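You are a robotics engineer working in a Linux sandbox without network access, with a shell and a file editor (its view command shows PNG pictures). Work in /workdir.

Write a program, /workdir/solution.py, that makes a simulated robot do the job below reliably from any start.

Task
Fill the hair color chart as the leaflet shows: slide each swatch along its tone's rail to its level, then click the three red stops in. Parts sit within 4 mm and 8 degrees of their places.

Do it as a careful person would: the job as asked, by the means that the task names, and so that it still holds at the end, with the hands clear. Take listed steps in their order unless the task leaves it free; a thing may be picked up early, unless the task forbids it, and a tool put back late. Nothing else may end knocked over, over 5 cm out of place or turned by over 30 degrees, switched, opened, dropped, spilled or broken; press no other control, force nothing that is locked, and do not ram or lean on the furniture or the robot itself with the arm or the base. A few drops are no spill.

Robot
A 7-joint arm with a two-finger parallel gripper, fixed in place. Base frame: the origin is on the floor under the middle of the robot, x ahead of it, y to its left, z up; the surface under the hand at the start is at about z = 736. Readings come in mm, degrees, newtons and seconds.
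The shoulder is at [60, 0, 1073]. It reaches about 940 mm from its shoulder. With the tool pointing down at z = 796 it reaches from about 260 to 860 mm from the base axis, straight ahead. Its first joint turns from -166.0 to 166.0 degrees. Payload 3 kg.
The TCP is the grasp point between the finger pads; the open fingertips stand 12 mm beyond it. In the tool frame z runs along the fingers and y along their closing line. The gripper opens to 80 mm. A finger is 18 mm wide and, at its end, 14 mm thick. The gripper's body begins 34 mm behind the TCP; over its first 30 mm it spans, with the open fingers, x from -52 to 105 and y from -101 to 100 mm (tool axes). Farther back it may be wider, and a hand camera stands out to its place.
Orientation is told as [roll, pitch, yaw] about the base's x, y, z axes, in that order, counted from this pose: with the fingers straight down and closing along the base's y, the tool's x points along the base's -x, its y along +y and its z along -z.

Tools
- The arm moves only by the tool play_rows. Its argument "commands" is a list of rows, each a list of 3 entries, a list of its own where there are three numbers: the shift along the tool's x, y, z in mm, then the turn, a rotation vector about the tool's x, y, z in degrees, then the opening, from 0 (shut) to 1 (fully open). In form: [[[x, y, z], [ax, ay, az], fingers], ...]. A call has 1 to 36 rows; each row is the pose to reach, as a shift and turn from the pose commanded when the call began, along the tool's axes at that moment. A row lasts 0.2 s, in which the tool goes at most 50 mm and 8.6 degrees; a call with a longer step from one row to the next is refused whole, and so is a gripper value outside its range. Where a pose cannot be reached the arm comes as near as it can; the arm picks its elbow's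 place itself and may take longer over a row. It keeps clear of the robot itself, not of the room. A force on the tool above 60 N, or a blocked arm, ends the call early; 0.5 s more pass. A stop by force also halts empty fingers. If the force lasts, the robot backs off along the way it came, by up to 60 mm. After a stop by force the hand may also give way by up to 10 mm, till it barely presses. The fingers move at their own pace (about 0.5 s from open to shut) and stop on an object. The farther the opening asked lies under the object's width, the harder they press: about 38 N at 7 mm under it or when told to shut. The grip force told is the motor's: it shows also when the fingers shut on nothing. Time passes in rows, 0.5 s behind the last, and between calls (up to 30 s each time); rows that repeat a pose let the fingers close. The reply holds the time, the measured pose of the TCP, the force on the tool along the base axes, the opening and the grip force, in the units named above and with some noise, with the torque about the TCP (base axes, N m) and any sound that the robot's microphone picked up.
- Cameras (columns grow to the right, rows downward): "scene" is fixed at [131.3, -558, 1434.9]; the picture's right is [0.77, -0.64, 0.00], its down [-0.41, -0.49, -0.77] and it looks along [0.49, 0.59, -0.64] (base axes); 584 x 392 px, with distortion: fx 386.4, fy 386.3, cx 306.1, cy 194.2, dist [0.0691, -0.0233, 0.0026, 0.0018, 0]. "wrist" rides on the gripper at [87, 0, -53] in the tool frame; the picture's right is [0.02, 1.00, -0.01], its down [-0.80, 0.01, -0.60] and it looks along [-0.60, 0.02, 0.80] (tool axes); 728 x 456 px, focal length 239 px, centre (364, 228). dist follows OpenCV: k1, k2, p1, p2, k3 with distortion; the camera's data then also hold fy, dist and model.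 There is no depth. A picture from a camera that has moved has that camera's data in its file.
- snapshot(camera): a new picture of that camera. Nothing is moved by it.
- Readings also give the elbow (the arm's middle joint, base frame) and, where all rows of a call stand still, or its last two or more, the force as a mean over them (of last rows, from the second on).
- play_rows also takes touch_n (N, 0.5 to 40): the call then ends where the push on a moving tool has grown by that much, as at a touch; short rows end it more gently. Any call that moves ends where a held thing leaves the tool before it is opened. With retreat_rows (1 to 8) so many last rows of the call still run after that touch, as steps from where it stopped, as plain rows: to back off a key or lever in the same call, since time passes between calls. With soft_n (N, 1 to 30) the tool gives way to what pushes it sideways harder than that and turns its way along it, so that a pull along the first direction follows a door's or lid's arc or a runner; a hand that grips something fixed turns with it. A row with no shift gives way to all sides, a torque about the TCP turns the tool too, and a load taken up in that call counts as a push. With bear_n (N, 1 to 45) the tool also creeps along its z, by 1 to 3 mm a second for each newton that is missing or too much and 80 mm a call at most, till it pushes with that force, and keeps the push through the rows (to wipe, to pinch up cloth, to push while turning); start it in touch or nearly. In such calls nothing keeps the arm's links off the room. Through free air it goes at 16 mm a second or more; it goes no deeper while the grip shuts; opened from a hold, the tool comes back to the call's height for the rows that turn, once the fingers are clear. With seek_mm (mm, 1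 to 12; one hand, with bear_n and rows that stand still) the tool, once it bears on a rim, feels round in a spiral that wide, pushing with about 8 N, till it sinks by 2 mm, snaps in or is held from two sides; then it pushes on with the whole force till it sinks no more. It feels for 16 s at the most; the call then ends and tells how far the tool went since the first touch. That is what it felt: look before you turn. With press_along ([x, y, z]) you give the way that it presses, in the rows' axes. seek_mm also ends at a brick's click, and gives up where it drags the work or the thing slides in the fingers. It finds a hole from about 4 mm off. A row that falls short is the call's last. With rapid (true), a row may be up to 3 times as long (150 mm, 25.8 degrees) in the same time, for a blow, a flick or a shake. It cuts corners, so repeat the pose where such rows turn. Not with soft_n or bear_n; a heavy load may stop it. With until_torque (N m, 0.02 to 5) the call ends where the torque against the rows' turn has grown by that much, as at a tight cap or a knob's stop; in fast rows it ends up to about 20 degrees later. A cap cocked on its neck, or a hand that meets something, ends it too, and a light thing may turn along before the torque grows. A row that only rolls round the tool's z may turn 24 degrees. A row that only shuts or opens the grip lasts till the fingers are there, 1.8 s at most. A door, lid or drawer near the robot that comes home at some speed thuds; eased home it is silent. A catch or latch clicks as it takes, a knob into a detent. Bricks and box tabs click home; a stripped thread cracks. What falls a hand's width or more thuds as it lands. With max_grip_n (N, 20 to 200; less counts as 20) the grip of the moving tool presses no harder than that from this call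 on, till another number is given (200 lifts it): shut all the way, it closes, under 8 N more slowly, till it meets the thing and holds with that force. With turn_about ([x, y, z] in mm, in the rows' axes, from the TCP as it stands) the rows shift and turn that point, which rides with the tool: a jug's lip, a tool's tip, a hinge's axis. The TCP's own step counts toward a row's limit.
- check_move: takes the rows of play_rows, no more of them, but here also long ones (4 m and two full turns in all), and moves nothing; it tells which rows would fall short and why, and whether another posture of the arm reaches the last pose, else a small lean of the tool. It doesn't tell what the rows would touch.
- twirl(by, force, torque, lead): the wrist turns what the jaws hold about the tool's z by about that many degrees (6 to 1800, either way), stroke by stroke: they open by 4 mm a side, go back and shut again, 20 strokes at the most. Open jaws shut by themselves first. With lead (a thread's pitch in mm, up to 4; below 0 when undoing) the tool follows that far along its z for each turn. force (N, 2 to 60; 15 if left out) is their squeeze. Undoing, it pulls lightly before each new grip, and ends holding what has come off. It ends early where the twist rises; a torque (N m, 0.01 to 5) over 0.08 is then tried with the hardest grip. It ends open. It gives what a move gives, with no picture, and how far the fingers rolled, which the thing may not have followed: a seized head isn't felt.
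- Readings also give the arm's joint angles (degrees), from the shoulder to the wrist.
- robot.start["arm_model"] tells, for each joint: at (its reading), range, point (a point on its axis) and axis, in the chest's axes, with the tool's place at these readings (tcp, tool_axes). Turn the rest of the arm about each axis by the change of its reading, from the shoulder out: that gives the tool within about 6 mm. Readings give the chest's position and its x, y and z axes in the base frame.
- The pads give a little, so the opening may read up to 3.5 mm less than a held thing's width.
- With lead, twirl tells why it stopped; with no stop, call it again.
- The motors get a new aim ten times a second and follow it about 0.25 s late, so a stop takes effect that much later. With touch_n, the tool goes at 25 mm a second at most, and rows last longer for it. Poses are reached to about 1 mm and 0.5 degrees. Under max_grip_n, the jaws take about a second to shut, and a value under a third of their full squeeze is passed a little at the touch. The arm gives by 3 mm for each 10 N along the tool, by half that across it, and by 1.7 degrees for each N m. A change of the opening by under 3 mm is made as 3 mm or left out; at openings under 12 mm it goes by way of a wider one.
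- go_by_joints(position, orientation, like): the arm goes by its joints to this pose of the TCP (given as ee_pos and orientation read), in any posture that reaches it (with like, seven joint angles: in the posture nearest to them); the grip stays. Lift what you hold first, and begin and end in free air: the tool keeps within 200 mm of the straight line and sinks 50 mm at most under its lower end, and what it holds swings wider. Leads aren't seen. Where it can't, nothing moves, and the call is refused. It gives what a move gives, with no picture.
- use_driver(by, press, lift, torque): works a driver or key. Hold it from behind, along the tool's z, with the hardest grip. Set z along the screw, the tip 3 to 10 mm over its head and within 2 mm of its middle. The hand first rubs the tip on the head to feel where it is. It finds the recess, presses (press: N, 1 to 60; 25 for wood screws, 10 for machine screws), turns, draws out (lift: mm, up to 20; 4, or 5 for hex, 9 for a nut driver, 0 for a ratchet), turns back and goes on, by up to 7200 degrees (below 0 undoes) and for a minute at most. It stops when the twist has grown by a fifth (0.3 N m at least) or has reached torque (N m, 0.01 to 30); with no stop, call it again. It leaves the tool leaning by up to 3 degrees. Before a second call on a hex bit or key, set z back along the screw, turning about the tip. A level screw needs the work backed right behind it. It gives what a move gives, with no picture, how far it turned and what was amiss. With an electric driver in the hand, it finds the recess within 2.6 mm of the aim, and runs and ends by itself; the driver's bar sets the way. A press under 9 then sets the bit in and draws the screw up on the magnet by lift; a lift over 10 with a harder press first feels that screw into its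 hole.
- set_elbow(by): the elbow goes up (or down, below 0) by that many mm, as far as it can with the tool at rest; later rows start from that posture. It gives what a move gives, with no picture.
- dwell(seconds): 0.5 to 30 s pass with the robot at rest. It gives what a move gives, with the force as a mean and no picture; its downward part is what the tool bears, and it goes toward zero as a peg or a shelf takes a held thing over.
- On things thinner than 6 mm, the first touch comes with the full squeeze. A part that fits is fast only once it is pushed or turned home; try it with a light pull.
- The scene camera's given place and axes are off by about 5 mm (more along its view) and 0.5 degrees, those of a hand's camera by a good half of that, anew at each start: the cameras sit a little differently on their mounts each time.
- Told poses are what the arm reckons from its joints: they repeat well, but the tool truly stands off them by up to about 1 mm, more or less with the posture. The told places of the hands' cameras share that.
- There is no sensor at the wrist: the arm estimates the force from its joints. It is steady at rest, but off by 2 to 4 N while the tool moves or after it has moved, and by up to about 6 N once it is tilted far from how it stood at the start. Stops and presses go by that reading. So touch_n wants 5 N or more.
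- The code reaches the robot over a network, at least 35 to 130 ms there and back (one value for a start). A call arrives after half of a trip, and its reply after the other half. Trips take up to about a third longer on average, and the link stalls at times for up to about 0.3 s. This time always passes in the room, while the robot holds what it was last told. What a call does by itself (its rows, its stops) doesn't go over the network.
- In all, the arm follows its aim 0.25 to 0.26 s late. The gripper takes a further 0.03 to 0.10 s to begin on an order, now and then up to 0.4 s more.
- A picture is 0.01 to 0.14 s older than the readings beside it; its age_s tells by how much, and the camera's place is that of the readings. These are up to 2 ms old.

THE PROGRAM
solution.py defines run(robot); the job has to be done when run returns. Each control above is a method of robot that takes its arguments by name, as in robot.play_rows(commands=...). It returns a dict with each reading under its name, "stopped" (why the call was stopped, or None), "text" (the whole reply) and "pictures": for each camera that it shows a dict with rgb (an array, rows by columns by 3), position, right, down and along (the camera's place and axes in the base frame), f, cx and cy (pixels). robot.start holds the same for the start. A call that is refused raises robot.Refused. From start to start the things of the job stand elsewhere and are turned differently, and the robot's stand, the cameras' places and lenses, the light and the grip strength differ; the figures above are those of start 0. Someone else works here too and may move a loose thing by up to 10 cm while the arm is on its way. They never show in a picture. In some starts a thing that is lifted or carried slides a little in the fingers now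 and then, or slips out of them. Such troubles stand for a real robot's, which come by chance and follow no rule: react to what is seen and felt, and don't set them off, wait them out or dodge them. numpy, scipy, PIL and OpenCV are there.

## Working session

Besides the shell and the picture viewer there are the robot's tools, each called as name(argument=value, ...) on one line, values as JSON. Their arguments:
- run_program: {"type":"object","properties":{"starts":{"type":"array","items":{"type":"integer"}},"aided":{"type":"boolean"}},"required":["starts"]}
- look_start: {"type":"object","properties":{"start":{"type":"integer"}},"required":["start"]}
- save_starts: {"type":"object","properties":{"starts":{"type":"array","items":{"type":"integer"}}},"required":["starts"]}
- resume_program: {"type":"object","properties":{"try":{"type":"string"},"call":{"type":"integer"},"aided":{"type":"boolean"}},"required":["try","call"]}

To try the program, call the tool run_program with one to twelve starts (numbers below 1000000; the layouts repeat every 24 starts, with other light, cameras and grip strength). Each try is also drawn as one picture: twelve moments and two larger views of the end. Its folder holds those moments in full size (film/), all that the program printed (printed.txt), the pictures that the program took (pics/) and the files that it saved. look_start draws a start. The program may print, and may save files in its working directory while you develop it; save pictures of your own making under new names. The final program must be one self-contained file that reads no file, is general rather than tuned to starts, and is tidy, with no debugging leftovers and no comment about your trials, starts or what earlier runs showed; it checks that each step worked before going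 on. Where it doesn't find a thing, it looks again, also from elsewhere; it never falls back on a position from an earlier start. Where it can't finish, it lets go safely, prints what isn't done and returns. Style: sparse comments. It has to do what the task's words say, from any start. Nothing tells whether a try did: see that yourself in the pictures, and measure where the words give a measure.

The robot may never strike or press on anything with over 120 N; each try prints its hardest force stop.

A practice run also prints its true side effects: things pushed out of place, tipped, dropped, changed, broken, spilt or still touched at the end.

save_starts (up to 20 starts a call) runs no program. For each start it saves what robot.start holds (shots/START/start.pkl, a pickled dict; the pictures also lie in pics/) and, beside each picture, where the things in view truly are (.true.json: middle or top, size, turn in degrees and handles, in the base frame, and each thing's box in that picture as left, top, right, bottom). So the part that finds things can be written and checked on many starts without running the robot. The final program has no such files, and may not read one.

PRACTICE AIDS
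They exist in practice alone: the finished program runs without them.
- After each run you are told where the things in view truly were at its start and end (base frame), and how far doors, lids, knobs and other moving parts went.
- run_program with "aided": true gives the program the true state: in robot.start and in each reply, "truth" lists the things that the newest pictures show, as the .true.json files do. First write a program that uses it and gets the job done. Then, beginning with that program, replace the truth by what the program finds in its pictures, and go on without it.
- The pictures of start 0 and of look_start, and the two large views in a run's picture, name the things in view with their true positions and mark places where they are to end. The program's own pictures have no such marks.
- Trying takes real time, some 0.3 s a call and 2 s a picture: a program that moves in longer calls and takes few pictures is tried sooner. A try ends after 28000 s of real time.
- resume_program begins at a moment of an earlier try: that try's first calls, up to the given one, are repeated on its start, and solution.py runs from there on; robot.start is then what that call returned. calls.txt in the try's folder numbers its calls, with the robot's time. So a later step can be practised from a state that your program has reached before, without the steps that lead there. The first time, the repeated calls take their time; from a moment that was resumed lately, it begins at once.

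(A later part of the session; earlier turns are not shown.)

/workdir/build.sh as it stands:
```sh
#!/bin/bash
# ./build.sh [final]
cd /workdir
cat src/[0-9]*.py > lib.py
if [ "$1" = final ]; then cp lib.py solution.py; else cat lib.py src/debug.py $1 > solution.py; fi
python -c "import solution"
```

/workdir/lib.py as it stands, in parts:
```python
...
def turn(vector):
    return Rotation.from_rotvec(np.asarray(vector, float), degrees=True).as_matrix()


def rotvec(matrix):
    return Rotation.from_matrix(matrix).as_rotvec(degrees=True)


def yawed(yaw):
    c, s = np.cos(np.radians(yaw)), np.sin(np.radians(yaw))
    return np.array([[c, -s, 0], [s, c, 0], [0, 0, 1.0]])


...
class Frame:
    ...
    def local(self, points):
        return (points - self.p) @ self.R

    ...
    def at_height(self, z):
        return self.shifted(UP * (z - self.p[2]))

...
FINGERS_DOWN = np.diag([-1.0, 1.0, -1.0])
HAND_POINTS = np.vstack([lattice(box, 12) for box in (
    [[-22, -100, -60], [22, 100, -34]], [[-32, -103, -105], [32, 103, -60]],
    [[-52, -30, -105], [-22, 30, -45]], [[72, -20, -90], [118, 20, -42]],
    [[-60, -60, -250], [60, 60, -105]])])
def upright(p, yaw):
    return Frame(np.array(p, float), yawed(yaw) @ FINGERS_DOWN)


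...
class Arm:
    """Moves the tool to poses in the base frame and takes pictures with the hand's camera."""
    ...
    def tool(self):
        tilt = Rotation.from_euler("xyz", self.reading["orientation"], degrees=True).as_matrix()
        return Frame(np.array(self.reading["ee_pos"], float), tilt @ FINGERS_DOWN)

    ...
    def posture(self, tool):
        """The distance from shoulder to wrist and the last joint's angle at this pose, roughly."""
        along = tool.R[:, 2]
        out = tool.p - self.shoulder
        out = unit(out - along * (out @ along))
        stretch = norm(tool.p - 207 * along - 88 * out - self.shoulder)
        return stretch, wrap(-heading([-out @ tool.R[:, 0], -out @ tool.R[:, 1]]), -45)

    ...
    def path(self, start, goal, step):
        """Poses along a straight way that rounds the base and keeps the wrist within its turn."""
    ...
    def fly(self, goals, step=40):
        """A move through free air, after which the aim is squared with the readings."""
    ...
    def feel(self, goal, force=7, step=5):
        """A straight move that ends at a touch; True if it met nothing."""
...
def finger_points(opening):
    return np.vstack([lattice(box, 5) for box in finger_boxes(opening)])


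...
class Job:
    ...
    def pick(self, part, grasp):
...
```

```bash
cd /workdir && cat src/70_job.py src/debug.py
```

```text
class Job:
    def __init__(self, robot):
        self.arm = Arm(robot)
        self.bench = Bench(self.arm)
        self.held = self.grasp = None
        self.to_do = [(label, label[1]) for label in LABELS] + [(STOP, tone) for tone in TONES]

    def rail_grasps(self, kind, tone):
        """The grasps with which the hand gets along the rail."""
        bench = self.bench
        seats = [bench.seat(x, tone) for x in (POCKET_X, LEVEL_X.get(kind[0], POCKET_X))]
        room = [(min(bench.leaflet.distance((seat @ grasp.hold)(HAND_POINTS)).min() for seat in seats), grasp)
                for grasp in fitting_grasps(kind, bench.scale)
                if all(self.arm.reaches(seat @ grasp.hold) for seat in seats)]
        if not room:
            raise Trouble("the rail is out of reach")
        enough = min(15, max(gap for gap, _ in room) - 1)
        return [grasp for gap, grasp in room if gap > enough]

    def choose_grasp(self, part, tone):
        """Gives a grasp for the part, and whether it serves for the rail too."""
        bench = self.bench
        for grasp in self.rail_grasps(part.kind, tone):
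            for spin in (0, 180) if part.kind == STOP else (0,):
                frame = part.frame.nudged([0, 0, 0], [0, 0, spin])
                tool = frame @ grasp.hold
                if self.arm.reaches(tool, 706) and bench.admits(tool, grasp.opening, 10, part):
                    part.frame = frame
                    return grasp, True
        for stretch, margin in ((700, 14), (708, 10), (714, 8), (714, 3)):
            for grasp in moving_grasps(part.kind, bench.scale):
                tool = part.frame @ grasp.hold
                if self.arm.reaches(tool, stretch) and bench.admits(tool, grasp.opening, margin, part):
                    return grasp, False
        return None, False

    def find(self, kind, tone):
        bench = self.bench
        surveys = [(0, 150), (60, 130), (-50, 170), (160, 130)]
        for _ in range(12):
            known = [part for part in bench.loose if part.kind == kind]
            if known:
                part = max(known, key=lambda part: part.score)
                grasp, _ = self.choose_grasp(part, tone)
                found = bench.examine(part, part.frame @ grasp.hold if grasp else self.arm.aim)
                if found and found.kind == kind:
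                    return found
                bench.look_around(part.frame.p)
            elif surveys:
                bench.survey(*surveys.pop(0))
        raise Trouble("it is not found")

    def check_grip(self):
        if not 0.4 * self.grasp.width < self.arm.width < self.grasp.width + 2.5:
            raise Trouble("the fingers don't hold it")

    def pick(self, part, grasp):
        arm, bench = self.arm, self.bench
        tool = part.frame @ grasp.hold
        above = tool.at_height(part.frame.p[2] + 22)
        arm.opening = grasp.opening
        bench.travel(above)
        if not arm.fly([above]):
            raise Trouble("the arm doesn't reach it")
        if not arm.feel(tool, 8, 4) and arm.tool.p[2] > tool.p[2] + 2.5:
            raise Trouble("the fingers met something on the way down")
        arm.grip(0)
        self.held, self.grasp = part, grasp
        bench.loose.remove(part)
        self.check_grip()
        arm.look()
        arm.move(arm.aim.shifted(30 * UP), 15)
        self.check_grip()

    def free_places(self, wanted):
        """Frames on the table where the held part can be put down and taken with a wanted grasp."""
        arm, bench = self.arm, self.bench
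        spots = [arm.polar(radius, arm.azimuth(bench.board.p) + side, bench.top)
                 for radius in range(420, 741, 40) for side in range(-48, 49, 4)]
        spots.sort(key=lambda spot: norm(spot - arm.aim.p))
        yaw = (arm.aim @ self.grasp.hold.inverse()).yaw
        body = np.vstack([lattice(box, 8) for box in boxes_of(self.held.kind, bench.scale)])
        for spot in spots:
            if bench.gap(spot[None] - 20 * UP) < 45:
                continue
            for spin in sorted(range(-180, 180, 20), key=abs):
                frame = Frame(spot, yawed(yaw + spin))
                if (bench.gap(frame(body)) > 30 and self.is_easy(frame, self.grasp)
                        and any(self.is_easy(frame, grasp) for grasp in wanted)):
                    yield frame
                    break

    def is_easy(self, frame, grasp):
        tools = [frame.nudged([0, 0, 0], [0, 0, spin]) @ grasp.hold for spin in (-15, 15)]
        return all(self.arm.reaches(tool, 690) and self.bench.admits(tool, grasp.opening, 15) for tool in tools)

    def put_down(self, wanted):
        arm, bench = self.arm, self.bench
        for frame in itertools.islice(self.free_places(wanted), 12):
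            tool = frame @ self.grasp.hold
            if not any(bench.is_bare(view, frame)
                       for view in itertools.islice(bench.views_of(frame.at_height(bench.table).p, tool, 160), 1)):
                continue
            bench.travel(tool.shifted(30 * UP))
            self.check_grip()
            if arm.feel(tool.shifted(6 * UP)):
                arm.feel(tool.shifted(-4 * UP), 5, 1.5)
                self.let_go()
                bench.note(Part(self.held.kind, frame, 1.0))
                self.held = None
                return
        raise Trouble("there is no room to put it down")

    def let_go(self):
        self.arm.grip(self.grasp.width + 9)
        self.arm.move(self.arm.aim.shifted(30 * UP), 15)

    def lower_into_pocket(self, tone):
        arm, bench = self.arm, self.bench
        bench.travel((bench.seat(POCKET_X, tone) @ self.grasp.hold).at_height(bench.top + 56))
        self.check_grip()
        if not bench.board_is_in_place(arm.look()):
            bench.follow_board()
        home = bench.seat(POCKET_X, tone) @ self.grasp.hold
        bench.travel(home.shifted(12 * UP))
        for shift in (0, 2.5, -2.5, 5, -5):
            tool = home.shifted(shift * bench.board.R[:, 0])
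            arm.fly([arm.aim.at_height(tool.p[2] + 11), tool.shifted(11 * UP)])
            arm.look()
            for _ in range(3):
                arm.feel(arm.aim.at_height(home.p[2] - 5), 6, 2)
                self.check_grip()
                if arm.tool.p[2] < home.p[2] + 2.8:
                    return
                arm.move(Frame(arm.tool.p, arm.aim.R))
        raise Trouble("it doesn't go into the pocket")

    def slide(self, label):
        arm, bench = self.arm, self.bench
        along = bench.board.R[:, 0]
        arm.move(arm.aim.at_height(arm.tool.p[2] + 0.3))
        end = (bench.seat(LEVEL_X[label[0]] - 0.5, label[1]) @ self.grasp.hold).at_height(arm.aim.p[2])
        for goal, step in ((arm.aim.shifted(-8 * along), 1.5), (end.shifted(4 * along), 5), (end, 1.5)):
            if not arm.feel(goal, 9, step):
                break
        arm.move(Frame(arm.tool.p, arm.aim.R))
        if (arm.tool.p - end.p) @ along > 3:
            raise Trouble("it jams in the rail")

    def click(self):
        arm = self.arm
        arm.sounds.clear()
        rest = arm.force
        while not arm.sounds and arm.force[2] < 48 and arm.tool.p[2] - arm.aim.p[2] < 32:
            sideways = (arm.force - rest) * [1, 1, 0]
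            if not arm.move(arm.aim.shifted(sideways / 6 - 2.5 * UP)):
                break
        arm.move(Frame(arm.tool.p, arm.aim.R), 5)
        if not arm.sounds:
            raise Trouble("it doesn't click")

    def fit(self, kind, tone):
        bench = self.bench
        for _ in range(4):
            part = self.find(kind, tone)
            grasp, direct = self.choose_grasp(part, tone)
            if not grasp:
                raise Trouble("the hand can't get at it")
            self.pick(part, grasp)
            if direct:
                break
            self.put_down(self.rail_grasps(kind, tone))
        self.lower_into_pocket(tone)
        if kind == STOP:
            self.click()
        else:
            self.slide(kind)
        self.let_go()
        self.held = None
        seat = bench.seat(LEVEL_X.get(kind[0], POCKET_X), tone)
        bench.fitted.append(Part(kind, seat))
        for view in itertools.islice(bench.views_of(seat.p, self.arm.aim), 3):
            found = bench.recognize(view, kind, seat)
            if found:
                _log('   seated', found.kind, round(found.score, 2), seat.local(found.frame.p).round(1), round(wrap(found.frame.yaw - seat.yaw), 1))
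                break

    def work(self):
        self.bench.measure_board()
        self.bench.measure_leaflet()
        self.bench.survey()
        while self.to_do:
            self.fit(*self.to_do[0])
            self.to_do.pop(0)


def run(robot):
    job = Job(robot)
    try:
        job.work()
    except Trouble as trouble:
        print("Not done:", job.to_do, trouble)
        job.arm.look()
        job.arm.robot.snapshot(camera='scene')


# ---- development only
import time as _time, pickle as _pickle, traceback as _tb
np.set_printoptions(precision=1, suppress=True, linewidth=200)
_LOG = []
_calls = [0]
def _short(x):
    if isinstance(x, Part): return f"<{x.kind} {x.frame.p} {x.frame.yaw:.0f} s={x.score:.2f} up={x.frame.R[2].round(2).tolist()}>"
    if isinstance(x, Frame): return f"F{x.p}y{x.yaw:.0f}"
    if isinstance(x, Grasp): return f"G({x.hold.p} yaw{heading(x.hold.R[:,1])-90:.0f} lean{norm(lean_of(x.hold)):.0f} w{x.width:.0f} o{x.opening:.0f})"
    if isinstance(x, (list, tuple)): return "[" + ",".join(_short(y) for y in x[:4]) + "]"
    if isinstance(x, float): return f"{x:.2f}"
    if isinstance(x, View): return "view"
    return str(x)[:80]
def _log(*a):
    _LOG.append(f"{_calls[0]:4d} " + " ".join(str(x) for x in a))
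def _trace(cls, *names):
    for name in names:
        if not hasattr(cls, name): continue
        def make(f, name=name):
            def g(self, *a, **k):
                _log(">", name, *[_short(x) for x in a])
                try: r = f(self, *a, **k)
                except Trouble as e:
                    _log("!", name, e); raise
                if r is not None: _log("<", name, _short(r))
                return r
            return g
        setattr(cls, name, make(getattr(cls, name)))
_trace(Bench, *"measure_board measure_leaflet board_is_in_place follow_board survey recognize examine look_around is_bare find_fallen".split())
_trace(Job, *[n for n in vars(Job) if not n.startswith('_') and n not in "rail_grasps check_grip free_places is_easy work".split() and callable(vars(Job)[n])])
class _Robot:
    def __init__(s, r): s.r = r; s.start = r.start; s.Refused = r.Refused; s.truths = {0: r.start.get('truth')}; s.widths = {}; s.w = 80
    def __getattr__(s, name):
        def f(**k):
            r = getattr(s.r, name)(**k); _calls[0] += 1
            if name == 'snapshot':
                s.truths[_calls[0]] = r.get('truth'); s.widths[_calls[0]] = s.w; _log("   snap", k['camera'])
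            elif 'ee_pos' in r:
                s.w = r['gripper_width']
                c = k.get('commands', [[[0, 0, 0]]])
                _log("  ", name[:4], len(c), np.array(c[-1][0]), k.get('touch_n', ''), "->", r['ee_pos'], r['orientation'], "F", r['ft_force'], "w", r['gripper_width'], r.get('heard') or '', (r['stopped'] or '')[:60], 't', r['time'])
            return r
        return f
_run, _init, _jobs = run, Job.__init__, []
def _init2(self, robot): _init(self, robot); _jobs.append(self)
Job.__init__ = _init2
def run(robot):
    r = _Robot(robot); t0 = _time.time()
    try: _run(r)
    except Exception: print(_tb.format_exc()[-1500:])
    finally:
        open('log.txt', 'w').write("\n".join(_LOG) + "\n")
        b = _jobs[0].bench; a = _jobs[0].arm
        _pickle.dump(dict(truths=r.truths, widths=r.widths, fix=a.camera_fix, mount=(a.mount.p, a.mount.R), board=(b.board.p, b.board.R), scale=b.scale, white=b.white,
                          leaflet=(b.leaflet.frame.p, b.leaflet.frame.R, b.leaflet.half_width, b.leaflet.slope)), open('state.pkl', 'wb'))
        print('calls', _calls[0], 'real', round(_time.time() - t0), 'troubles', [l for l in _LOG if ' ! fit' in l])
```

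```bash
cd /workdir && cat src/40_board.py src/50_parts.py
```

```text
def label_glyphs(label, x, y, height):
    """Places a level's digit and a tone's letter side by side: (character, x, y, height) for each."""
    digit_x, letter_x = {"N": (-0.545, 0.399), "C": (-0.532, 0.405), "V": (-0.481, 0.407)}[label[1]]
    digit_size = {"3": 1.02, "5": 1.01, "7": 0.995, "9": 1.02}[label[0]]
    letter_size = 1.025 if label[1] == "C" else 1.0
    return ((label[0], x + digit_x * height, y, height * digit_size),
            (label[1], x + letter_x * height, y, height * letter_size))


@lru_cache(maxsize=None)
def ink(glyphs, middle, half, pitch):
    """A picture of printed characters: 0 on the ink and 1 on the paper."""
    rows, columns = raster(*half, pitch).shape[:2]
    fine = int(np.clip(pitch / 0.05, 4, 10))
    image = np.ones((rows * fine, columns * fine), np.uint8)
    for character, x, y, height in glyphs:
        outlines = [np.array([pair.split(",") for pair in outline.split()], float) * height / 100
                    for outline in GLYPHS[character].split("|")]
        pixels = [((outline + [x, y] - middle) * [1, -1] / pitch + [columns / 2, rows / 2]) * fine
                  for outline in outlines]
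        cv2.fillPoly(image, [np.floor(outline).astype(np.int32) for outline in pixels], 0)
    return cv2.resize(image.astype(np.float32), (columns, rows), interpolation=cv2.INTER_AREA)


def board_marks():
    """The print on the board, by name: its characters, its middle and its half size."""
    marks = {}
    for label in LABELS:
        middle = (LEVEL_X[label[0]], RAIL_Y[label[1]] - 26.93)
        height = {"N": 11.4, "C": 11.5, "V": 11.96}[label[1]]
        marks[label] = (label_glyphs(label, *middle, height), middle, (13, 7.5))
    for level, x in zip(LEVELS, (-52.65, -20.3, 11.75, 43.7)):
        marks[level] = (((level, x, 115.2, 21.6),), (x, 116.5), (10, 11))
    for tone, x in zip(TONES, (-94.0, -93.6, -93.75)):
        marks[tone] = (((tone, x, RAIL_Y[tone] + 1, 25.4),), (-98, RAIL_Y[tone] + 1), (11, 14.5))
    return marks


MARKS = board_marks()


def best_match(image, template):
    """The best correlation, and its offset from the middle in pixels (right, up)."""
    image = image.copy()
    image[::2, ::2] += 1  # keeps the correlation defined where the picture is blank
    scores = cv2.matchTemplate(image, template, cv2.TM_CCOEFF_NORMED)
    _, best, _, (x, y) = cv2.minMaxLoc(scores)
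    if not (0 < x < scores.shape[1] - 1 and 0 < y < scores.shape[0] - 1):
        return 0.0, np.zeros(3)
    dx, dy = [0.5 * (a - c) / min(a - 2 * b + c, -1e-9)
              for a, b, c in (scores[y, x - 1:x + 2], scores[y - 1:y + 2, x])]
    return best, np.array([x + dx - (scores.shape[1] - 1) / 2, (scores.shape[0] - 1) / 2 - y - dy, 0])


def board_sketch(pitch):
    half = (BOARD_HALF[0] + 14, BOARD_HALF[1] + 14)
    image = ink(sum((mark[0] for mark in MARKS.values()), ()), (0, 0), half, 1.0).copy()
    x, y, _ = np.moveaxis(raster(*half, 1.0), -1, 0)
    for rail in RAIL_Y.values():
        off = abs(y - rail)
        hollow = (x > -66) & (x < 94) & (off < np.where(x > 61, 11.5, 7))
        image[(x > -74) & (x < 99) & (off < 15) & ~hollow] = 0.45
        image[(abs(x + 94) < 17) & (abs(y - rail + 22) < 5)] = 0.7
    image[(abs(x) > BOARD_HALF[0]) | (abs(y) > BOARD_HALF[1])] = 0.45
    points = raster(half[0] - pitch, half[1] - pitch, pitch)
    pixels = (points[..., :2] * [1, -1] + [x.max(), y.max()]).astype(np.float32)
    return cv2.remap(blur(image, pitch / 2), pixels, None, cv2.INTER_LINEAR), points


def spot_board(view, around, reach, scales=(0.94, 1.0, 1.06)):
    """Searches a picture for the board's overall look: gives a score, its frame and its scale."""
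    def detail(image):
        return blur(image, 0.8) - 0.8 * blur(image, 4)

    pitch = 4.0
    sketch, points = board_sketch(pitch)
    sketch = detail(sketch)
    whiteness = blur(view.rgb.min(2), max(0.5, 1.5 / view.pixel_size(around)))
    field = raster(reach + 150, reach + 150, pitch)
    found = []
    for scale, yaw in itertools.product(scales, range(0, 360, 6)):
        frame = Frame(around, yawed(yaw))
        score, offset = best_match(detail(view.sample(whiteness, frame(field * scale))), sketch)
        found.append((score, *frame(offset * pitch * scale)[:2], yaw, 100 * scale))

    def placed(x):
        return Frame(np.array([x[0], x[1], around[2]]), yawed(x[2]))

    def mismatch(x):
        seen = detail(view.sample(whiteness, placed(x)(points * x[3] / 100)))
        return -standardized(seen.ravel()) @ standardized(sketch.ravel())

    x, cost = descend(mismatch, max(found)[1:], [2, 2, 2, 2])
    return -cost, placed(x), x[3] / 100


def descend(cost, start, steps, tolerance=0.03):
    simplex = np.array(start, float) + np.vstack([np.zeros(len(steps)), np.diag(steps)])
    fit = minimize(cost, simplex[0], method="Nelder-Mead",
                   options={"initial_simplex": simplex, "xatol": tolerance, "fatol": 1e-3, "maxfev": 400})
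    return fit.x, fit.fun


def find_marks(view, board, scale, slack, names=tuple(MARKS)):
    """Finds print near where it is expected: gives its places on the board and in the picture."""
    pitch = 0.5
    places, pixels = [], []
    for glyphs, middle, half in (MARKS[name] for name in names):
        place = np.array([*middle, 0.0])
        if not view.shows(board((place + raster(*half, 4)) * scale)):
            continue
        softness = 0.6 * view.pixel_size(board(place * scale)) / pitch
        window = board((place + raster(half[0] + slack, half[1] + slack, pitch)) * scale)
        score, offset = best_match(view.sample(view.gray, window),
                                   blur(ink(glyphs, middle, half, pitch), softness))
        if score > 0.82:
            places.append(place)
            pixels.append(view.project(board((place + offset * pitch) * scale)))
    return np.reshape(places, (-1, 3)), np.reshape(pixels, (-1, 2))


def calibrate(views, board, scale):
    """Fits the board's frame and scale together with the error in the hand camera's told place."""
    fix = np.zeros(6)
    fix_spread, arm_spread = np.repeat([4.0, 0.4], 3), np.repeat([0.3, 0.05], 3)
    for slack in (12, 4):
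        seen = [(view, *find_marks(view.corrected(fix), board, scale, slack)) for view in views]
        seen = [sight for sight in seen if len(sight[1]) >= 5]
        if len(seen) < 4:
            raise Trouble("the board's print is not readable")

        def errors(x):
            frame = Frame(x[6:9], yawed(x[9]))
            wobbles = x[11:].reshape(-1, 6)
            misses = [view.corrected(x[:6] + wobble).project(frame(places * x[10])) - pixels
                      for (view, places, pixels), wobble in zip(seen, wobbles)]
            return np.concatenate([np.vstack(misses).ravel() / 0.2, x[:6] / fix_spread,
                                   (wobbles / arm_spread).ravel()])

        start = np.concatenate([fix, board.p, [board.yaw, scale], np.zeros(6 * len(seen))])
        x = least_squares(errors, start, loss="soft_l1", f_scale=2, x_scale="jac", max_nfev=60).x
        fix, board, scale = x[:6], Frame(x[6:9], yawed(x[9])), x[10]
        if slack == 4 and np.median(abs(errors(x))) > 2:
            raise Trouble("the pictures of the board disagree")
    return fix, board, scale


def triangulate(views):
    """Points in space of the features that pairs of pictures share."""
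    sift, matcher = cv2.SIFT_create(contrastThreshold=0.02), cv2.BFMatcher()
    features = []
    for view in views:
        keys, codes = sift.detectAndCompute(view.gray.astype(np.uint8), view.clear.astype(np.uint8))
        if len(keys) > 1:
            features.append((view.camera.p, view.rays([key.pt for key in keys]), codes))
    points = []
    for (pa, rays_a, codes_a), (pb, rays_b, codes_b) in itertools.combinations(features, 2):
        for best, second in matcher.knnMatch(codes_a, codes_b, 2):
            a, b = rays_a[best.queryIdx], rays_b[best.trainIdx]
            if best.distance < 0.8 * second.distance and a @ b < 0.99:
                ta, tb = np.linalg.solve([[1, -a @ b], [a @ b, -1]], [a @ (pb - pa), b @ (pb - pa)])
                if min(ta, tb) > 100 and norm(pa + ta * a - pb - tb * b) < 2:
                    points.append(pa + ta * a)
    return np.reshape(points, (-1, 3))


@dataclass
class Leaflet:
    """The leaflet's stand as an obstacle: a wedge whose frame has x across its front edge, inward."""
    frame: Frame
    half_width: float
    slope: float

    def distance(self, points):
        x, y, z = self.frame.local(points).T
        front = (self.slope * z - x) / np.hypot(1, self.slope)
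        return np.max([front, abs(y) - self.half_width, z - 310], 0)


def find_leaflet(views, board, table):
    points = triangulate(views) - UP * table
    points = points[(points[:, 2] > 35) & (points[:, 2] < 300) & (norm((points - board.p)[:, :2]) < 650)]
    best = np.zeros(len(points), bool)
    picks = np.random.default_rng(0).integers(len(points), size=(3000, 3)) if len(points) else []
    for a, b, c in (points[pick] for pick in picks):
        normal = unit(np.cross(b - a, c - a))
        if 0.3 < abs(normal[2]) < 0.7:
            best = max(best, abs((points - a) @ normal) < 3, key=np.count_nonzero)
    if best.sum() < 40:
        raise Trouble("the leaflet's stand is not found")
    points = points[best]
    points = points[(norm(points[:, None] - points) < 40).sum(1) > 3]
    middle = points.mean(0)
    normal = np.linalg.svd(points - middle, full_matrices=False)[2][2]
    normal = normal * np.sign(normal[2])
    slope = normal[2] / norm(normal[:2])
    foot = Frame(middle, yawed(heading(-normal))).nudged([-slope * middle[2], 0, 0]).at_height(table)
    across = foot.local(points)[:, 1]
    view = min(views, key=lambda view: abs(foot.local(view.camera.p)[1]))
    paleness = view.rgb.min(2) / (view.rgb.max(2) + 10)
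    edges = []
    for side, last in ((-1, across.min()), (1, across.max())):
        y, z = np.meshgrid(last + side * np.arange(-30.0, 70), np.arange(10.0, 80, 2))
        strip = blur(view.sample(paleness, foot(np.stack([slope * z, y, z], -1))), 1.5)
        fall = np.median(strip[:, :-6] - strip[:, 6:], 0)[15:]
        edges.append(y[0, 18 + fall.argmax()] if fall.max() > 0.08 else last + side * 35)
    return Leaflet(foot.nudged([0, np.mean(edges), 0]), np.ptp(edges) / 2 + 2, slope)


@dataclass(eq=False)
class Part:
    kind: str
    frame: Frame
    score: float = 0.0


def boxes_of(kind, scale):
    return (STOP_BOXES if kind == STOP else SWATCH_BOXES) * scale


TOP_HALF = (13, 5.4)


@lru_cache(maxsize=None)
def top_labels(pitch, softness):
    """The twelve labels as they look on a swatch's top, each as one row."""
    pictures = [ink(label_glyphs(label, -0.25, 0.1, 9.55), (0, 0), TOP_HALF, pitch) for label in LABELS]
    return standardized(np.array([blur(picture, softness / pitch).ravel() for picture in pictures]))


def label_scores(view, frame, scale, softness=0.5):
    seen = view.sample(view.gray, frame(raster(*TOP_HALF, 0.5) * scale))
    return top_labels(0.5, softness) @ standardized(seen.ravel())


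def read_swatch(view, guess, scale, yaws=range(0, 360, 10), slack=4):
    """Finds and reads a swatch's label near a guess of its frame."""
    field = raster(TOP_HALF[0] + slack, TOP_HALF[1] + slack, 1.0) * scale
    frames = [guess.nudged([0, 0, 0], [0, 0, yaw]) for yaw in yaws]
    seen = np.array([blur(view.sample(view.gray, frame(field)), 0.5) for frame in frames])
    windows = np.lib.stride_tricks.sliding_window_view(seen, raster(*TOP_HALF, 1.0).shape[:2], (1, 2))
    scores = (standardized(windows.reshape(*windows.shape[:3], -1)) @ top_labels(1.0, 0.8).T).max(-1)
    softness = round(float(np.clip(0.7 * view.pixel_size(guess.p), 0.4, 1.0)), 1)
    found = []
    for k in np.argsort(-scores.max((1, 2)))[:2]:
        row, column = np.unravel_index(scores[k].argmax(), scores[k].shape)
        frame = frames[k].nudged(np.array([column - slack, slack - row, 0]) * scale)
        if scores[k].max() > 0.6:
            def mismatch(x):
                return -label_scores(view, slid(frame, x), scale, softness).max()

            frame = slid(frame, descend(mismatch, [0, 0, 0], [0.5, 0.5, 3])[0])
        final = label_scores(view, frame, scale, softness)
        found.append(Part(LABELS[final.argmax()], frame, final.max()))
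    return max(found, key=lambda part: part.score)


def slid(frame, x):
    return frame @ Frame(np.array([x[0], x[1], 0]), yawed(x[2]))


def redness(view, white):
    r, g, b = np.moveaxis(view.rgb / white, -1, 0)
    red = np.minimum(r - 2 * g + b, 1.5 * (r - b)) / (r + g + b + 20)
    return np.clip((red - 0.12) / 0.24, 0, 1).astype(np.float32)


def coverage(view, points, pixels, grown=0.0):
    """How far each pixel lies within the outline of a convex body: from 0 to 1."""
    hull = cv2.convexHull(view.project(points).astype(np.float32))[:, 0]
    sides = unit(np.roll(hull, -1, 0) - hull)
    normals = sides[:, ::-1] * np.float32([1, -1])
    outside = (normals @ pixels.T - (normals * hull).sum(1)[:, None]).max(0)
    return np.clip(0.5 + (grown - outside) / 2, 0, 1)


def pixels_around(view, points, margin):
    region = np.zeros(view.gray.shape, np.uint8)
    view.paint(region, points, 1)
    rows, columns = np.nonzero(cv2.dilate(region, np.ones((2 * margin + 1,) * 2)) * view.clear)
    return np.float32([columns, rows]).T, (rows, columns)


def stop_outline(view, frame, scale, pixels):
    rounding = 1.2
    grown = (rounding - 0.2) * view.focal[0] / max(view.camera.local(frame.p)[2], 20)
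    cores = boxes_of(STOP, scale) + [[rounding], [-rounding]]
    return np.maximum(*[coverage(view, frame(corners(box)), pixels, grown) for box in cores])


def fit_stop(view, red, guess, scale, yaws=(0, 45, 90, 135)):
    """Fits a standing stop's outline to the red in the picture."""
    pixels, where = pixels_around(view, guess(corners([[-19, -19, -26], [19, 19, 0]]) * scale), 3)
    if len(pixels) < 100:
        return Part(STOP, guess)
    seen = standardized(red[where])

    def mismatch(x):
        return -standardized(stop_outline(view, slid(guess, x), scale, pixels)) @ seen

    x, cost = descend(mismatch, min(([0, 0, yaw] for yaw in yaws), key=mismatch), [2, 2, 15], 0.1)
    return Part(STOP, slid(guess, x), -cost)


def peaks(image, floor, spacing, most):
    rows, columns = np.nonzero((image > floor) & (image == ndimage.maximum_filter(image, spacing)))
    order = np.argsort(-image[rows, columns])[:most]
    return rows[order], columns[order]


def spot_parts(view, top, scale, white, wanted):
    """The parts that stand with their tops at this height, at the places that `wanted` accepts."""
    field = Frame(view.camera.p, yawed(heading(view.camera.R[:, 1]))).at_height(top)
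    field = field(raster(220, 300, 1.0) + [70, 0, 0])
    shown = cv2.erode(view.sample(view.clear, field), np.ones((13, 13))) > 0.99
    shown &= wanted(field.reshape(-1, 3)).reshape(shown.shape)
    colours = view.sample(view.rgb, field) / np.float32(white)
    paper = cv2.morphologyEx(colours, cv2.MORPH_CLOSE, np.ones((5, 5)))
    pale = paper.min(2) > 0.72 * paper.max(2)
    strokes = (paper - colours).mean(2) / (paper.mean(2) + 30)
    parts = [read_swatch(view, Frame(p, np.eye(3)), scale)
             for p in field[peaks(blur(strokes * pale * shown, 4), 0.025, 11, 30)]]
    parts = [part for part in parts if part.score > 0.78]
    red = redness(view, white)
    field = field - UP * 15 * scale
    for p in field[peaks(blur(view.sample(red, field), 8) * shown, 0.55, 25, 8)]:
        stop = fit_stop(view, red, Frame(p, np.eye(3)).at_height(top), scale)
        if stop.score > 0.85:
            parts.append(stop)
    return [part for part in parts if view.shows(part.frame(raster(12, 6, 6)))]


def paper_white(view, board, scale):
    """The colour cast of the hand's camera, from the board."""
    points = board(raster(100, 110, 5).reshape(-1, 3) * scale)
    colour = np.median(view.sample(view.rgb, points)[view.sample(view.clear, points) > 0.99], 0)
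    return colour / colour.mean()
```

```bash
cd /workdir && cat cl.py t7.py t8.py src/collect2.py rl.py show.py lg; ls runs | tr '\n' ' '
```

```text
from dl import *
def cases(pat='012'):
    for f in sorted(glob.glob(f'runs/{pat}_*/case*.pkl'),key=lambda f:(f.split('/')[1],int(f.split('case')[1][:-4]))):
        C=pickle.load(open(f,'rb')); C['name']=f.split('/')[1].split('start')[1]+'.'+f.split('case')[1][:-4]
        C['views']=[unpack(p) for p in C['views']]; C['board']=Frame(*C['board']); C['table']=C['board'].p[2]-12*C['scale']
        C['known']=[Part(k,Frame(p,R)) for k,p,R in C['known']]
        yield C
def crop(v,p,half=70,z=2,im=None):
    c=v.project(np.array(p,float)); M=np.array([[z,0,half*z-c[0]*z],[0,z,half*z-c[1]*z]])
    return cv2.warpAffine(v.rgb if im is None else im,M,(int(2*half*z),)*2,flags=cv2.INTER_CUBIC),M
def overlay(v,p,s,at=None,half=70,z=1.4,txt=''):
    im,M=crop(v,p.frame([0,-10,-13]) if at is None else at,half,z)
    E=list(box_edges(p.kind))
    if p.kind!=STOP:
        for sd in (-1,1): st=np.array(HAIR_SIDE)*[sd,1,1]; E+=list(zip(st,st[1:]))
    for e in E:
        q=v.project(p.frame(np.array(e)*s))@M[:,:2].T+M[:,2]; cv2.line(im,tuple((q[0]*16).astype(int)),tuple((q[1]*16).astype(int)),(0,255,0),1,cv2.LINE_8,4)
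    cv2.putText(im,txt,(2,12),0,.45,(255,255,0),1); return im
from cl import *
import time,sys
from multiprocessing import Pool
F={n:Frame(p,R) for n,p,R in pickle.load(open('fallen.pkl','rb'))}
K={C['name']:C['kind'] for C in cases()}
def one(C):
    s=C['scale']; 
    # only the known parts that truly are where they are listed
    run=C['name'].split('.')[0]; known=C['known']+[Part(K[n],F[n]) for n in F if n.split('.')[0]==run and int(n.split('.')[1])<int(C['name'].split('.')[1])]
    def room(P):
        d=[P[:,2]-C['table'],box_distance(C['board'].local(P),np.array([[-114.5,-129.5,-30],[114.5,129.5,0]])*s)]
        d+=[box_distance(k.frame.local(P),b) for k in known if norm(k.frame.p-C['target'])<130 for b in boxes_of(k.kind,s)]
        return np.min(d,0)
    t0=time.time()
    p=fit_fallen([unexplained_edges(v,C['kind'],s,C['white'],[k for k in known if norm(k.frame.p-C['target'])<150]) for v in C['views']],C['kind'],s,np.array([*C['target'][:2],C['table']]),65,room)
    t=C['truth']; c=p.frame(np.array([0,0 if C['kind']==STOP else -21.5,-13])*s)
    txt=f"{C['name']} {C['kind']} s={p.score:.2f} d={(c-t['centre']).round(1)} tilt {angle(p.frame.R[:,2],UP):.0f}/{t['tilt']} {time.time()-t0:.0f}s"
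    ims=[]
    for v in C['views'][:2]:
        im,M=crop(v,t['centre'],70,1.4)
        E=list(box_edges(C['kind']))
        if C['kind']!=STOP:
            for sd in (-1,1): st=np.array(HAIR_SIDE)*[sd,1,1]; E+=list(zip(st,st[1:]))
        for e in E:
            q=v.project(p.frame(np.array(e)*s))@M[:,:2].T+M[:,2]; cv2.line(im,tuple((q[0]*16).astype(int)),tuple((q[1]*16).astype(int)),(0,255,0),1,cv2.LINE_8,4)
        cv2.putText(im,C['name'],(2,12),0,.45,(255,255,0),1); ims.append(im)
    return txt,ims,(C['name'],p.frame.p,p.frame.R),norm(c-t['centre'])>3 or abs(angle(p.frame.R[:,2],UP)-t['tilt'])>5
if __name__=='__main__':
    cv2.setNumThreads(1)
    Cs=[C for C in cases() if len(sys.argv)<2 or C['name'] in sys.argv[1:]]
    out=Pool(2).map(one,Cs,1)
    print(sorted((o[0].split()[2][2:],o[0].split()[0]) for o in out)); [print(o[0],'BAD') for o in out if o[3]]
    sheet([i for o in out for i in o[1][:1 if len(out)>20 else 2]],8,'v/a.png')
from cl import *
from multiprocessing import Pool
F={n:Frame(p,R) for n,p,R in pickle.load(open('fallen.pkl','rb'))}
K={C['name']:C['kind'] for C in cases()}
def one(C):
    s=C['scale']; run=C['name'].split('.')[0]
    known=C['known']+[Part(K[n],F[n]) for n in F if n.split('.')[0]==run and int(n.split('.')[1])<=int(C['name'].split('.')[1])]
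    others=[np.array(t['centre']) for t in C['all'] if 'chart' not in t['name'] and all(norm(k.frame(np.array([0,0 if k.kind==STOP else -21.5,-13])*s)-t['centre'])>5 for k in known)]
    def room(P):
        d=[P[:,2]-C['table'],box_distance(C['board'].local(P),np.array([[-114.5,-129.5,-30],[114.5,129.5,0]])*s)]
        d+=[box_distance(k.frame.local(P),b) for k in known if norm(k.frame.p-C['target'])<130 for b in boxes_of(k.kind,s)]
        d+=[norm(P-o)-40 for o in others]
        return np.min(d,0)
    p=fit_fallen([unexplained_edges(v,C['kind'],s,C['white'],[k for k in known if norm(k.frame.p-C['target'])<150]) for v in C['views']],C['kind'],s,np.array([*C['target'][:2],C['table']]),80,room)
    return (round(float(p.score),2) if p else 0,C['name'],p and [overlay(v,p,s,txt=C['name']) for v in C['views']])
cv2.setNumThreads(1)
import sys
out=sorted(Pool(2).map(one,[C for C in cases() if len(sys.argv)<2 or C['name'] in sys.argv[1:]],1))[::-1]
print([o[:2] for o in out][:20]); sheet([i for o in out[:8] for i in o[2][:4]],8,'v/a.png')

def _work(self):
    b, arm = self.bench, self.arm
    b.measure_board(); b.measure_leaflet(); b.survey()
    rng = np.random.default_rng(int(b.board.p[1] * 100) % 10000)
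    for k in range(int(rng.integers(3, 8))):
        try: self.fit(*self.to_do.pop(0))
        except Trouble: arm.grip(40); arm.move(arm.aim.shifted(30 * UP))
    cases = []
    def pack(v): return dict(rgb=v.rgb.astype(np.uint8),position=v.camera.p,right=v.camera.R[:,0],down=v.camera.R[:,1],along=v.camera.R[:,2],f=v.focal[0],cx=364.,cy=228.,clear=v.clear.astype(bool))
    spots = [b.board([77, 12, 0]), b.board([-40, -70, 0]), b.board([-30, 60, 0]), b.board([70, -80, 0])]
    rng.shuffle(spots); spots = list(spots)[:3]
    order = list(rng.permutation(len(self.to_do)))
    for n, i in enumerate(order):
        kind, tone = self.to_do[i]
        try:
            part = max([p for p in b.loose if p.kind == kind], key=lambda p: p.score)
            g, d = self.choose_grasp(part, tone)
            if norm(lean_of(g.hold)) > 1: continue
            if n % 3 == 1:
                g = next((h for h in moving_grasps(kind, b.scale) if h.width > 20 and norm(lean_of(h.hold)) < 1 and b.admits(part.frame @ h.hold, h.opening, 10, part)), g)
            self.pick(part, g)
            if n % 3 == 2 and spots: p = spots.pop(); pitch = rng.choice([0, 15, 45])
            else: p = arm.polar(np.clip(arm.radius(part.frame.p), 430, 650), arm.azimuth(part.frame.p), 0); pitch = rng.uniform(50, 80)
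            p = np.array([*p[:2], b.top + 60])
            b.travel(Frame(p, yawed(arm.azimuth(p) + rng.uniform(100, 170)) @ turn([0, pitch, 0]) @ FINGERS_DOWN))
            arm.grip(80)
            T = arm.robot.snapshot(camera='wrist')['truth']
            def near(T, p): return min([t for t in T if ('stop' in t['name']) == (kind == STOP) and 'chart' not in t['name'] and all(norm(f.frame([0,-21.5*b.scale,-13*b.scale]) - t['centre']) > 4 for f in b.fitted)], key=lambda t: norm((t['centre'] - p)[:2]))
            t = near(T, p)
            target = np.array([*(t['centre'][:2] + rng.uniform(-20, 20, 2)), b.table + 20])
            views = list(itertools.islice(b.views_of(target, arm.aim, 150, 37, 36), 5))
            T = arm.robot.truths[_calls[0]]; t = near(T, np.array(t['centre']))
            print(kind, t['tilt'], round(t['centre'][2] - b.table), end='; ')
            cases.append(dict(kind=kind, target=target, truth=t, all=T, views=[pack(v) for v in views], known=[(q.kind, q.frame.p, q.frame.R) for q in b.loose + b.fitted],
                              board=(b.board.p, b.board.R), scale=b.scale, white=b.white))
        except (Trouble, ValueError) as e:
            print(kind, e); arm.grip(40); arm.move(arm.aim.shifted(30 * UP))
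        if cases: _pickle.dump(cases[-1], open(f'case{len(cases)}.pkl', 'wb'))
Job.work = _work
Bench.is_bare = lambda *a: True
# run loader: R=Run('010_3'); R.view(call), R.file(call), R.lines, R.truth(call)
from lib import *
import glob,pickle,json,re
np.set_printoptions(precision=2,suppress=True,linewidth=170)
class Run:
    def __init__(s,name):
        s.name=name; s.dir='/workdir/runs/'+name.replace('_','_start',1)
        s.lines=open(s.dir+'/log.txt').read().split('\n')
        s.snaps=[int(l.split()[0]) for l in s.lines if ' snap ' in l]
        fs=sorted(glob.glob(s.dir+'/pics/*.png'),key=lambda f:int(f.split('/')[-1].split('_')[0]))
        s.files=dict(zip(s.snaps,fs[2:]))
        s.st=st=pickle.load(open(s.dir+'/state.pkl','rb'))
        s.board=Frame(*st['board']); s.scale=st['scale']; s.white=st['white']; s.mount=Frame(*st['mount']); s.table=s.board.p[2]-12*s.scale
    def file(s,c): return s.files[c]
    def view(s,c):
        P=json.load(open(s.file(c)[:-3]+'json')); P['rgb']=cv2.imread(s.file(c))[:,:,::-1]
        v=View(P); tool=v.camera@s.mount.inverse(); v=v.corrected(s.st['fix']); v.hide_hand(tool,s.st['widths'][c]); v.tool=tool
        return v
    def truth(s,c): return s.st['truths'][c]
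def runs(pat): return [Run(f.split('/')[-2].replace('_start','_')) for f in sorted(glob.glob(f'/workdir/runs/{pat}_start*/state.pkl'))]
# usage: show.py ncols zoom crop(0/1) run:call ...
import sys
from rl import *
n=int(sys.argv[1]); z=float(sys.argv[2]); crop=int(sys.argv[3]); ims=[]
for a in sys.argv[4:]:
    run,calls=a.split(':')
    for c in calls.split(','):
        f=Run(run).file(int(c))
        im=cv2.imread(f)
        if im.shape[0]!=456: im=cv2.resize(im,(728,456))
        if crop==1: im=im[130:390,234:494]
        if crop==2: im=im[0:400,134:594]
        im=cv2.resize(im,None,fx=z,fy=z,interpolation=cv2.INTER_CUBIC)
        cv2.putText(im,f'{run}:{c}',(4,16),0,.5,(0,255,255),1); ims.append(im)
while len(ims)%n: ims.append(ims[0]*0)
cv2.imwrite('/workdir/v/a.png',np.vstack([np.hstack(ims[i:i+n]) for i in range(0,len(ims),n)]))
#!/bin/bash
# lg 012_13 from to
awk -v a=$2 -v b=$3 '$1>=a && $1<=b' /workdir/runs/${1/_/_start}/log.txt | grep -vE "> (recognize|choose_grasp|board_is|is_bare)|< (find|examine) " | sed 's/stopped in row/STOP/; s/the force on the tool changed by as much a/touch/; s/ up=\[0.0, 0.0, 1.0\]//; s/ t [0-9.]*$//; s/, /,/g; s/  */ /g' | cut -c1-170
002_start1 004_start0 006_start0 007_start0 008_start23 008_start4 009_start10 009_start16 009_start18 009_start19 009_start2 009_start22 009_start5 009_start7 010_start0 010_start3 010_start4 011_start1 011_start10 011_start2 011_start5 011_start6 011_start7 011_start8 011_start9 012_start11 012_start12 012_start13 012_start14 012_start15 012_start23 
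```

View /workdir/start0/pics/000_scene.png

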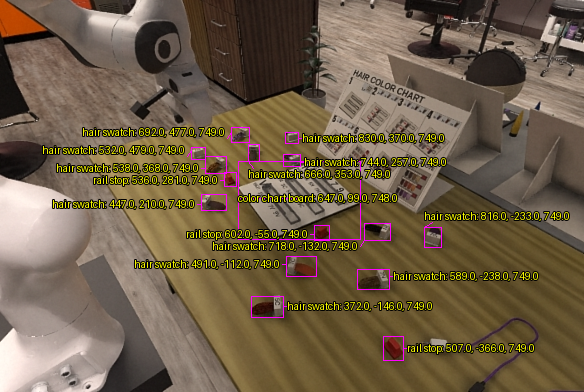

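```bash
cd /workdir
cat > src/lean.py <<'E'

def run(robot):
    arm = Arm(robot)
    arm.opening = 20
    p = np.array([400, -340, 736 + 130.])
    arm.fly([upright(p + [0, 0, 100], 0)])
    for yaw, tilts in ((90, (50, 60, 70, 80, 88)), (-90, (-25, -32, -40, -50))):
        for t in tilts:
            T = Frame(p, yawed(yaw) @ turn([0, -t, 0]) @ FINGERS_DOWN)
            rows = [[arm.aim.local(q.p).tolist(), rotvec(arm.aim.R.T @ q.R).tolist(), 0.25] for q in arm.path(arm.aim, T, 40)[::-3][::-1]]
            c = robot.check_move(commands=rows)
            ok = arm.fly([T])
            low = (HAND_POINTS @ T.R.T)[:, 2].min(); fl = (finger_points(20) @ T.R.T)[:, 2].min()
            arm.feel(T.at_height(736 + max(-low, 20) + 12), 8, 5); z0 = arm.tool.p[2]; f0 = arm.force
            arm.feel(T.at_height(736), 8, 2)
            print(t, 'camz', T.R[2, 0].round(2), ok, 'model', round(-low, 1), 'fing', round(-fl, 1), 'pre', round(z0 - 736, 1), 'contact', round(arm.tool.p[2] - 736, 1), arm.force - f0, arm.reading['torque'], arm.reading['joint angles'], np.round(arm.posture(T)), c.get('would fall short'))
            if t in (70, -40): robot.snapshot(camera='scene')
            arm.fly([T])
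        arm.fly([upright(p + [0, 0, 100], 0)])
    print(c)
E
./build.sh src/lean.py; ./lg 012_13 0 400 | grep -n -B2 -A12 "> slide" | head -60
```

```text
86- 64 snap wrist
87- 65 play 8 [ 0. -0. 15.5] 6 -> [654.8,-142.0,774.7] [0.0,-0.1,77.6] F [-0.3,-0.9,3.4] w 8.2 STOP 8: touch
88: 65 > slide 3C
89- 66 play 1 [-0. 0. -0.3] -> [654.9,-142.0,774.7] [0.0,-0.1,77.6] F [-0.1,-0.9,2.9] w 8.2 
90- 67 play 6 [-8. -0. 0.] 9 -> [655.6,-134.2,774.9] [0.0,-0.1,77.6] F [-0.1,-0.7,2.2] w 8.2 
91- 68 play 23 [-115. 0.1 0.1] 9 -> [676.9,-40.9,775.0] [0.0,-0.1,77.6] F [-1.0,-1.9,1.6] w 8.2 STOP 22: the force on the tool changed by as much 
92- 69 play 1 [-0. -0.5 0. ] -> [676.8,-41.0,775.0] [0.0,-0.1,77.6] F [-1.0,-1.7,1.6] w 8.2 
93- 69 ! slide it jams in the rail
94- 69 ! fit it jams in the rail
95- 70 play 5 [0. 0. 0.] -> [676.8,-41.0,775.0] [0.0,-0.1,77.6] F [-1.0,-1.7,1.9] w 40.1 
96- 71 play 1 [ 0. 0. -30.] -> [676.8,-41.3,804.6] [0.0,-0.1,77.6] F [0.0,-0.7,0.1] w 40.1 
97- 71 > fit 3V V
98- 71 > find 3V V
99- 71 < choose_grasp [G([0. 0. 1.2] yaw-180 lean0 w12 o27),True]
100- 71 > examine <3V [413.3 246. 760.5] -125 s=0.93> F[413.3 246. 761.8]y-125
--
121- 86 snap wrist
122- 87 play 9 [-0. -0. 16.4] 6 -> [584.7,-124.7,774.0] [0.0,-0.1,77.7] F [0.4,-1.6,4.1] w 8.4 STOP 9: touch
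123: 87 > slide 3V
124- 88 play 1 [ 0. 0. -0.3] -> [584.9,-124.7,774.0] [0.0,-0.1,77.7] F [0.6,-1.6,3.1] w 8.4 
125- 89 play 6 [-8. 0. -0.] 9 -> [586.2,-117.0,774.2] [0.0,-0.1,77.7] F [0.2,-2.3,1.7] w 8.4 
126- 90 play 24 [-115.9 0.6 -0.1] 9 -> [610.9,-3.3,774.2] [0.0,-0.1,77.7] F [-0.6,-1.5,2.3] w 8.4 
127- 91 play 3 [-4. -0. 0.] 9 -> [611.7,-0.9,774.0] [0.1,0.0,77.7] F [-1.3,-4.5,2.0] w 8.4 
128- 92 play 1 [0.9 0.4 0.3] -> [610.5,-0.8,774.2] [0.0,-0.1,77.7] F [0.1,-2.9,1.5] w 8.4 
129- 92 > let_go
130- 93 play 5 [0. 0. 0.] -> [610.9,0.3,774.0] [0.0,-0.1,77.7] F [0.6,-1.7,2.1] w 21.2 
131- 94 play 2 [ 0. 0. -30.] -> [611.3,-0.5,803.9] [0.0,-0.1,77.7] F [1.0,-1.4,1.8] w 21.2 
132- 95 play 5 [-64. 3. -39.5] -> [621.5,62.7,843.6] [0.1,-0.1,77.7] F [-1.0,0.0,1.7] w 21.2 
133- 96 snap wrist
134- 96 < recognize <3V [611.2 -1.6 772.4] -102 s=0.96>
135- 96 seated 3V 0.96 [ 1.2 -0.8 0. ] 0.3
--
160- 111 snap wrist
161- 112 play 8 [ 0. 0. 15.9] 6 -> [725.3,-155.4,773.9] [-0.1,-0.2,77.5] F [-0.2,-2.0,3.7] w 8.4 STOP 8: touch
162: 112 > slide 5N
163- 113 play 1 [-0. -0. -0.3] -> [725.3,-155.4,773.9] [-0.1,-0.2,77.5] F [0.0,-1.9,3.0] w 8.4 
164- 114 play 6 [-8. 0. 0.] 9 -> [727.1,-147.7,774.0] [-0.1,-0.2,77.5] F [-1.5,-2.5,1.2] w 8.4 
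165- 115 play 17 [-83.4 -0.4 0.1] 9 -> [745.3,-65.9,773.9] [0.0,-0.2,77.5] F [1.3,-2.2,2.7] w 8.4 
166- 116 play 3 [-4. -0. 0.] 9 -> [745.4,-62.6,774.0] [0.0,-0.2,77.5] F [1.2,-2.2,1.9] w 8.4 
167- 117 play 1 [0.8 0.5 0.2] -> [745.5,-62.8,773.9] [0.0,-0.2,77.5] F [1.2,-2.1,2.1] w 8.4 
168- 117 > let_go
169- 118 play 5 [0. 0. 0.] -> [745.2,-63.1,774.0] [0.1,0.3,77.5] F [1.6,-2.5,2.3] w 21.2 
170- 119 play 2 [ 0. 0. -30.] -> [745.0,-62.8,803.9] [0.1,0.3,77.5] F [1.0,-1.4,-0.4] w 21.2 
171- 120 play 5 [-63.9 2.9 -39.5] -> [755.3,-0.2,843.3] [0.1,0.3,77.6] F [-1.7,-0.6,0.5] w 21.2 
172- 121 snap wrist
173- 121 < recognize <5N [745.7 -63.4 772.4] -102 s=0.97>
174- 121 seated 5N 0.97 [ 1. -0.1 0. ] 0.6
--
196- 134 snap wrist
197- 135 play 9 [ 0. 0. 16.2] 6 -> [655.2,-140.9,774.3] [-0.2,0.0,77.6] F [0.1,-0.4,1.3] w 8.2 STOP 8: touch
198: 135 > slide 5C
199- 136 play 1 [-0. -0. -0.3] -> [655.2,-141.0,774.3] [-0.2,0.0,77.6] F [0.3,-0.5,1.1] w 8.2 
200- 137 play 6 [-8. -0. 0.] 9 -> [656.8,-132.9,774.7] [-0.2,0.0,77.6] F [0.2,-2.1,0.3] w 8.2 
201- 138 play 17 [-84.8 0.3 -0. ] 9 -> [673.5,-53.9,774.5] [-0.1,0.3,77.4] F [-1.8,-7.5,1.5] w 8.2 
202- 139 play 3 [-4. 0. 0.] 9 -> [674.7,-50.1,774.4] [-0.1,0.3,77.5] F [-3.1,-9.3,0.8] w 8.2 
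203- 140 play 1 [3.8 0.4 0.2] -> [674.1,-52.1,774.6] [-0.1,0.1,77.5] F [-1.9,-6.0,1.1] w 8.2 
204- 140 ! slide it jams in the rail
205- 140 ! fit it jams in the rail
206- 141 play 5 [0. 0. 0.] -> [673.6,-53.6,774.3] [-0.2,0.0,77.6] F [-0.6,-0.9,0.8] w 40.1 
207- 142 play 1 [ 0. 0. -30.] -> [674.4,-49.8,804.5] [-0.2,0.0,77.6] F [-0.9,-1.6,-0.2] w 40.1 
```

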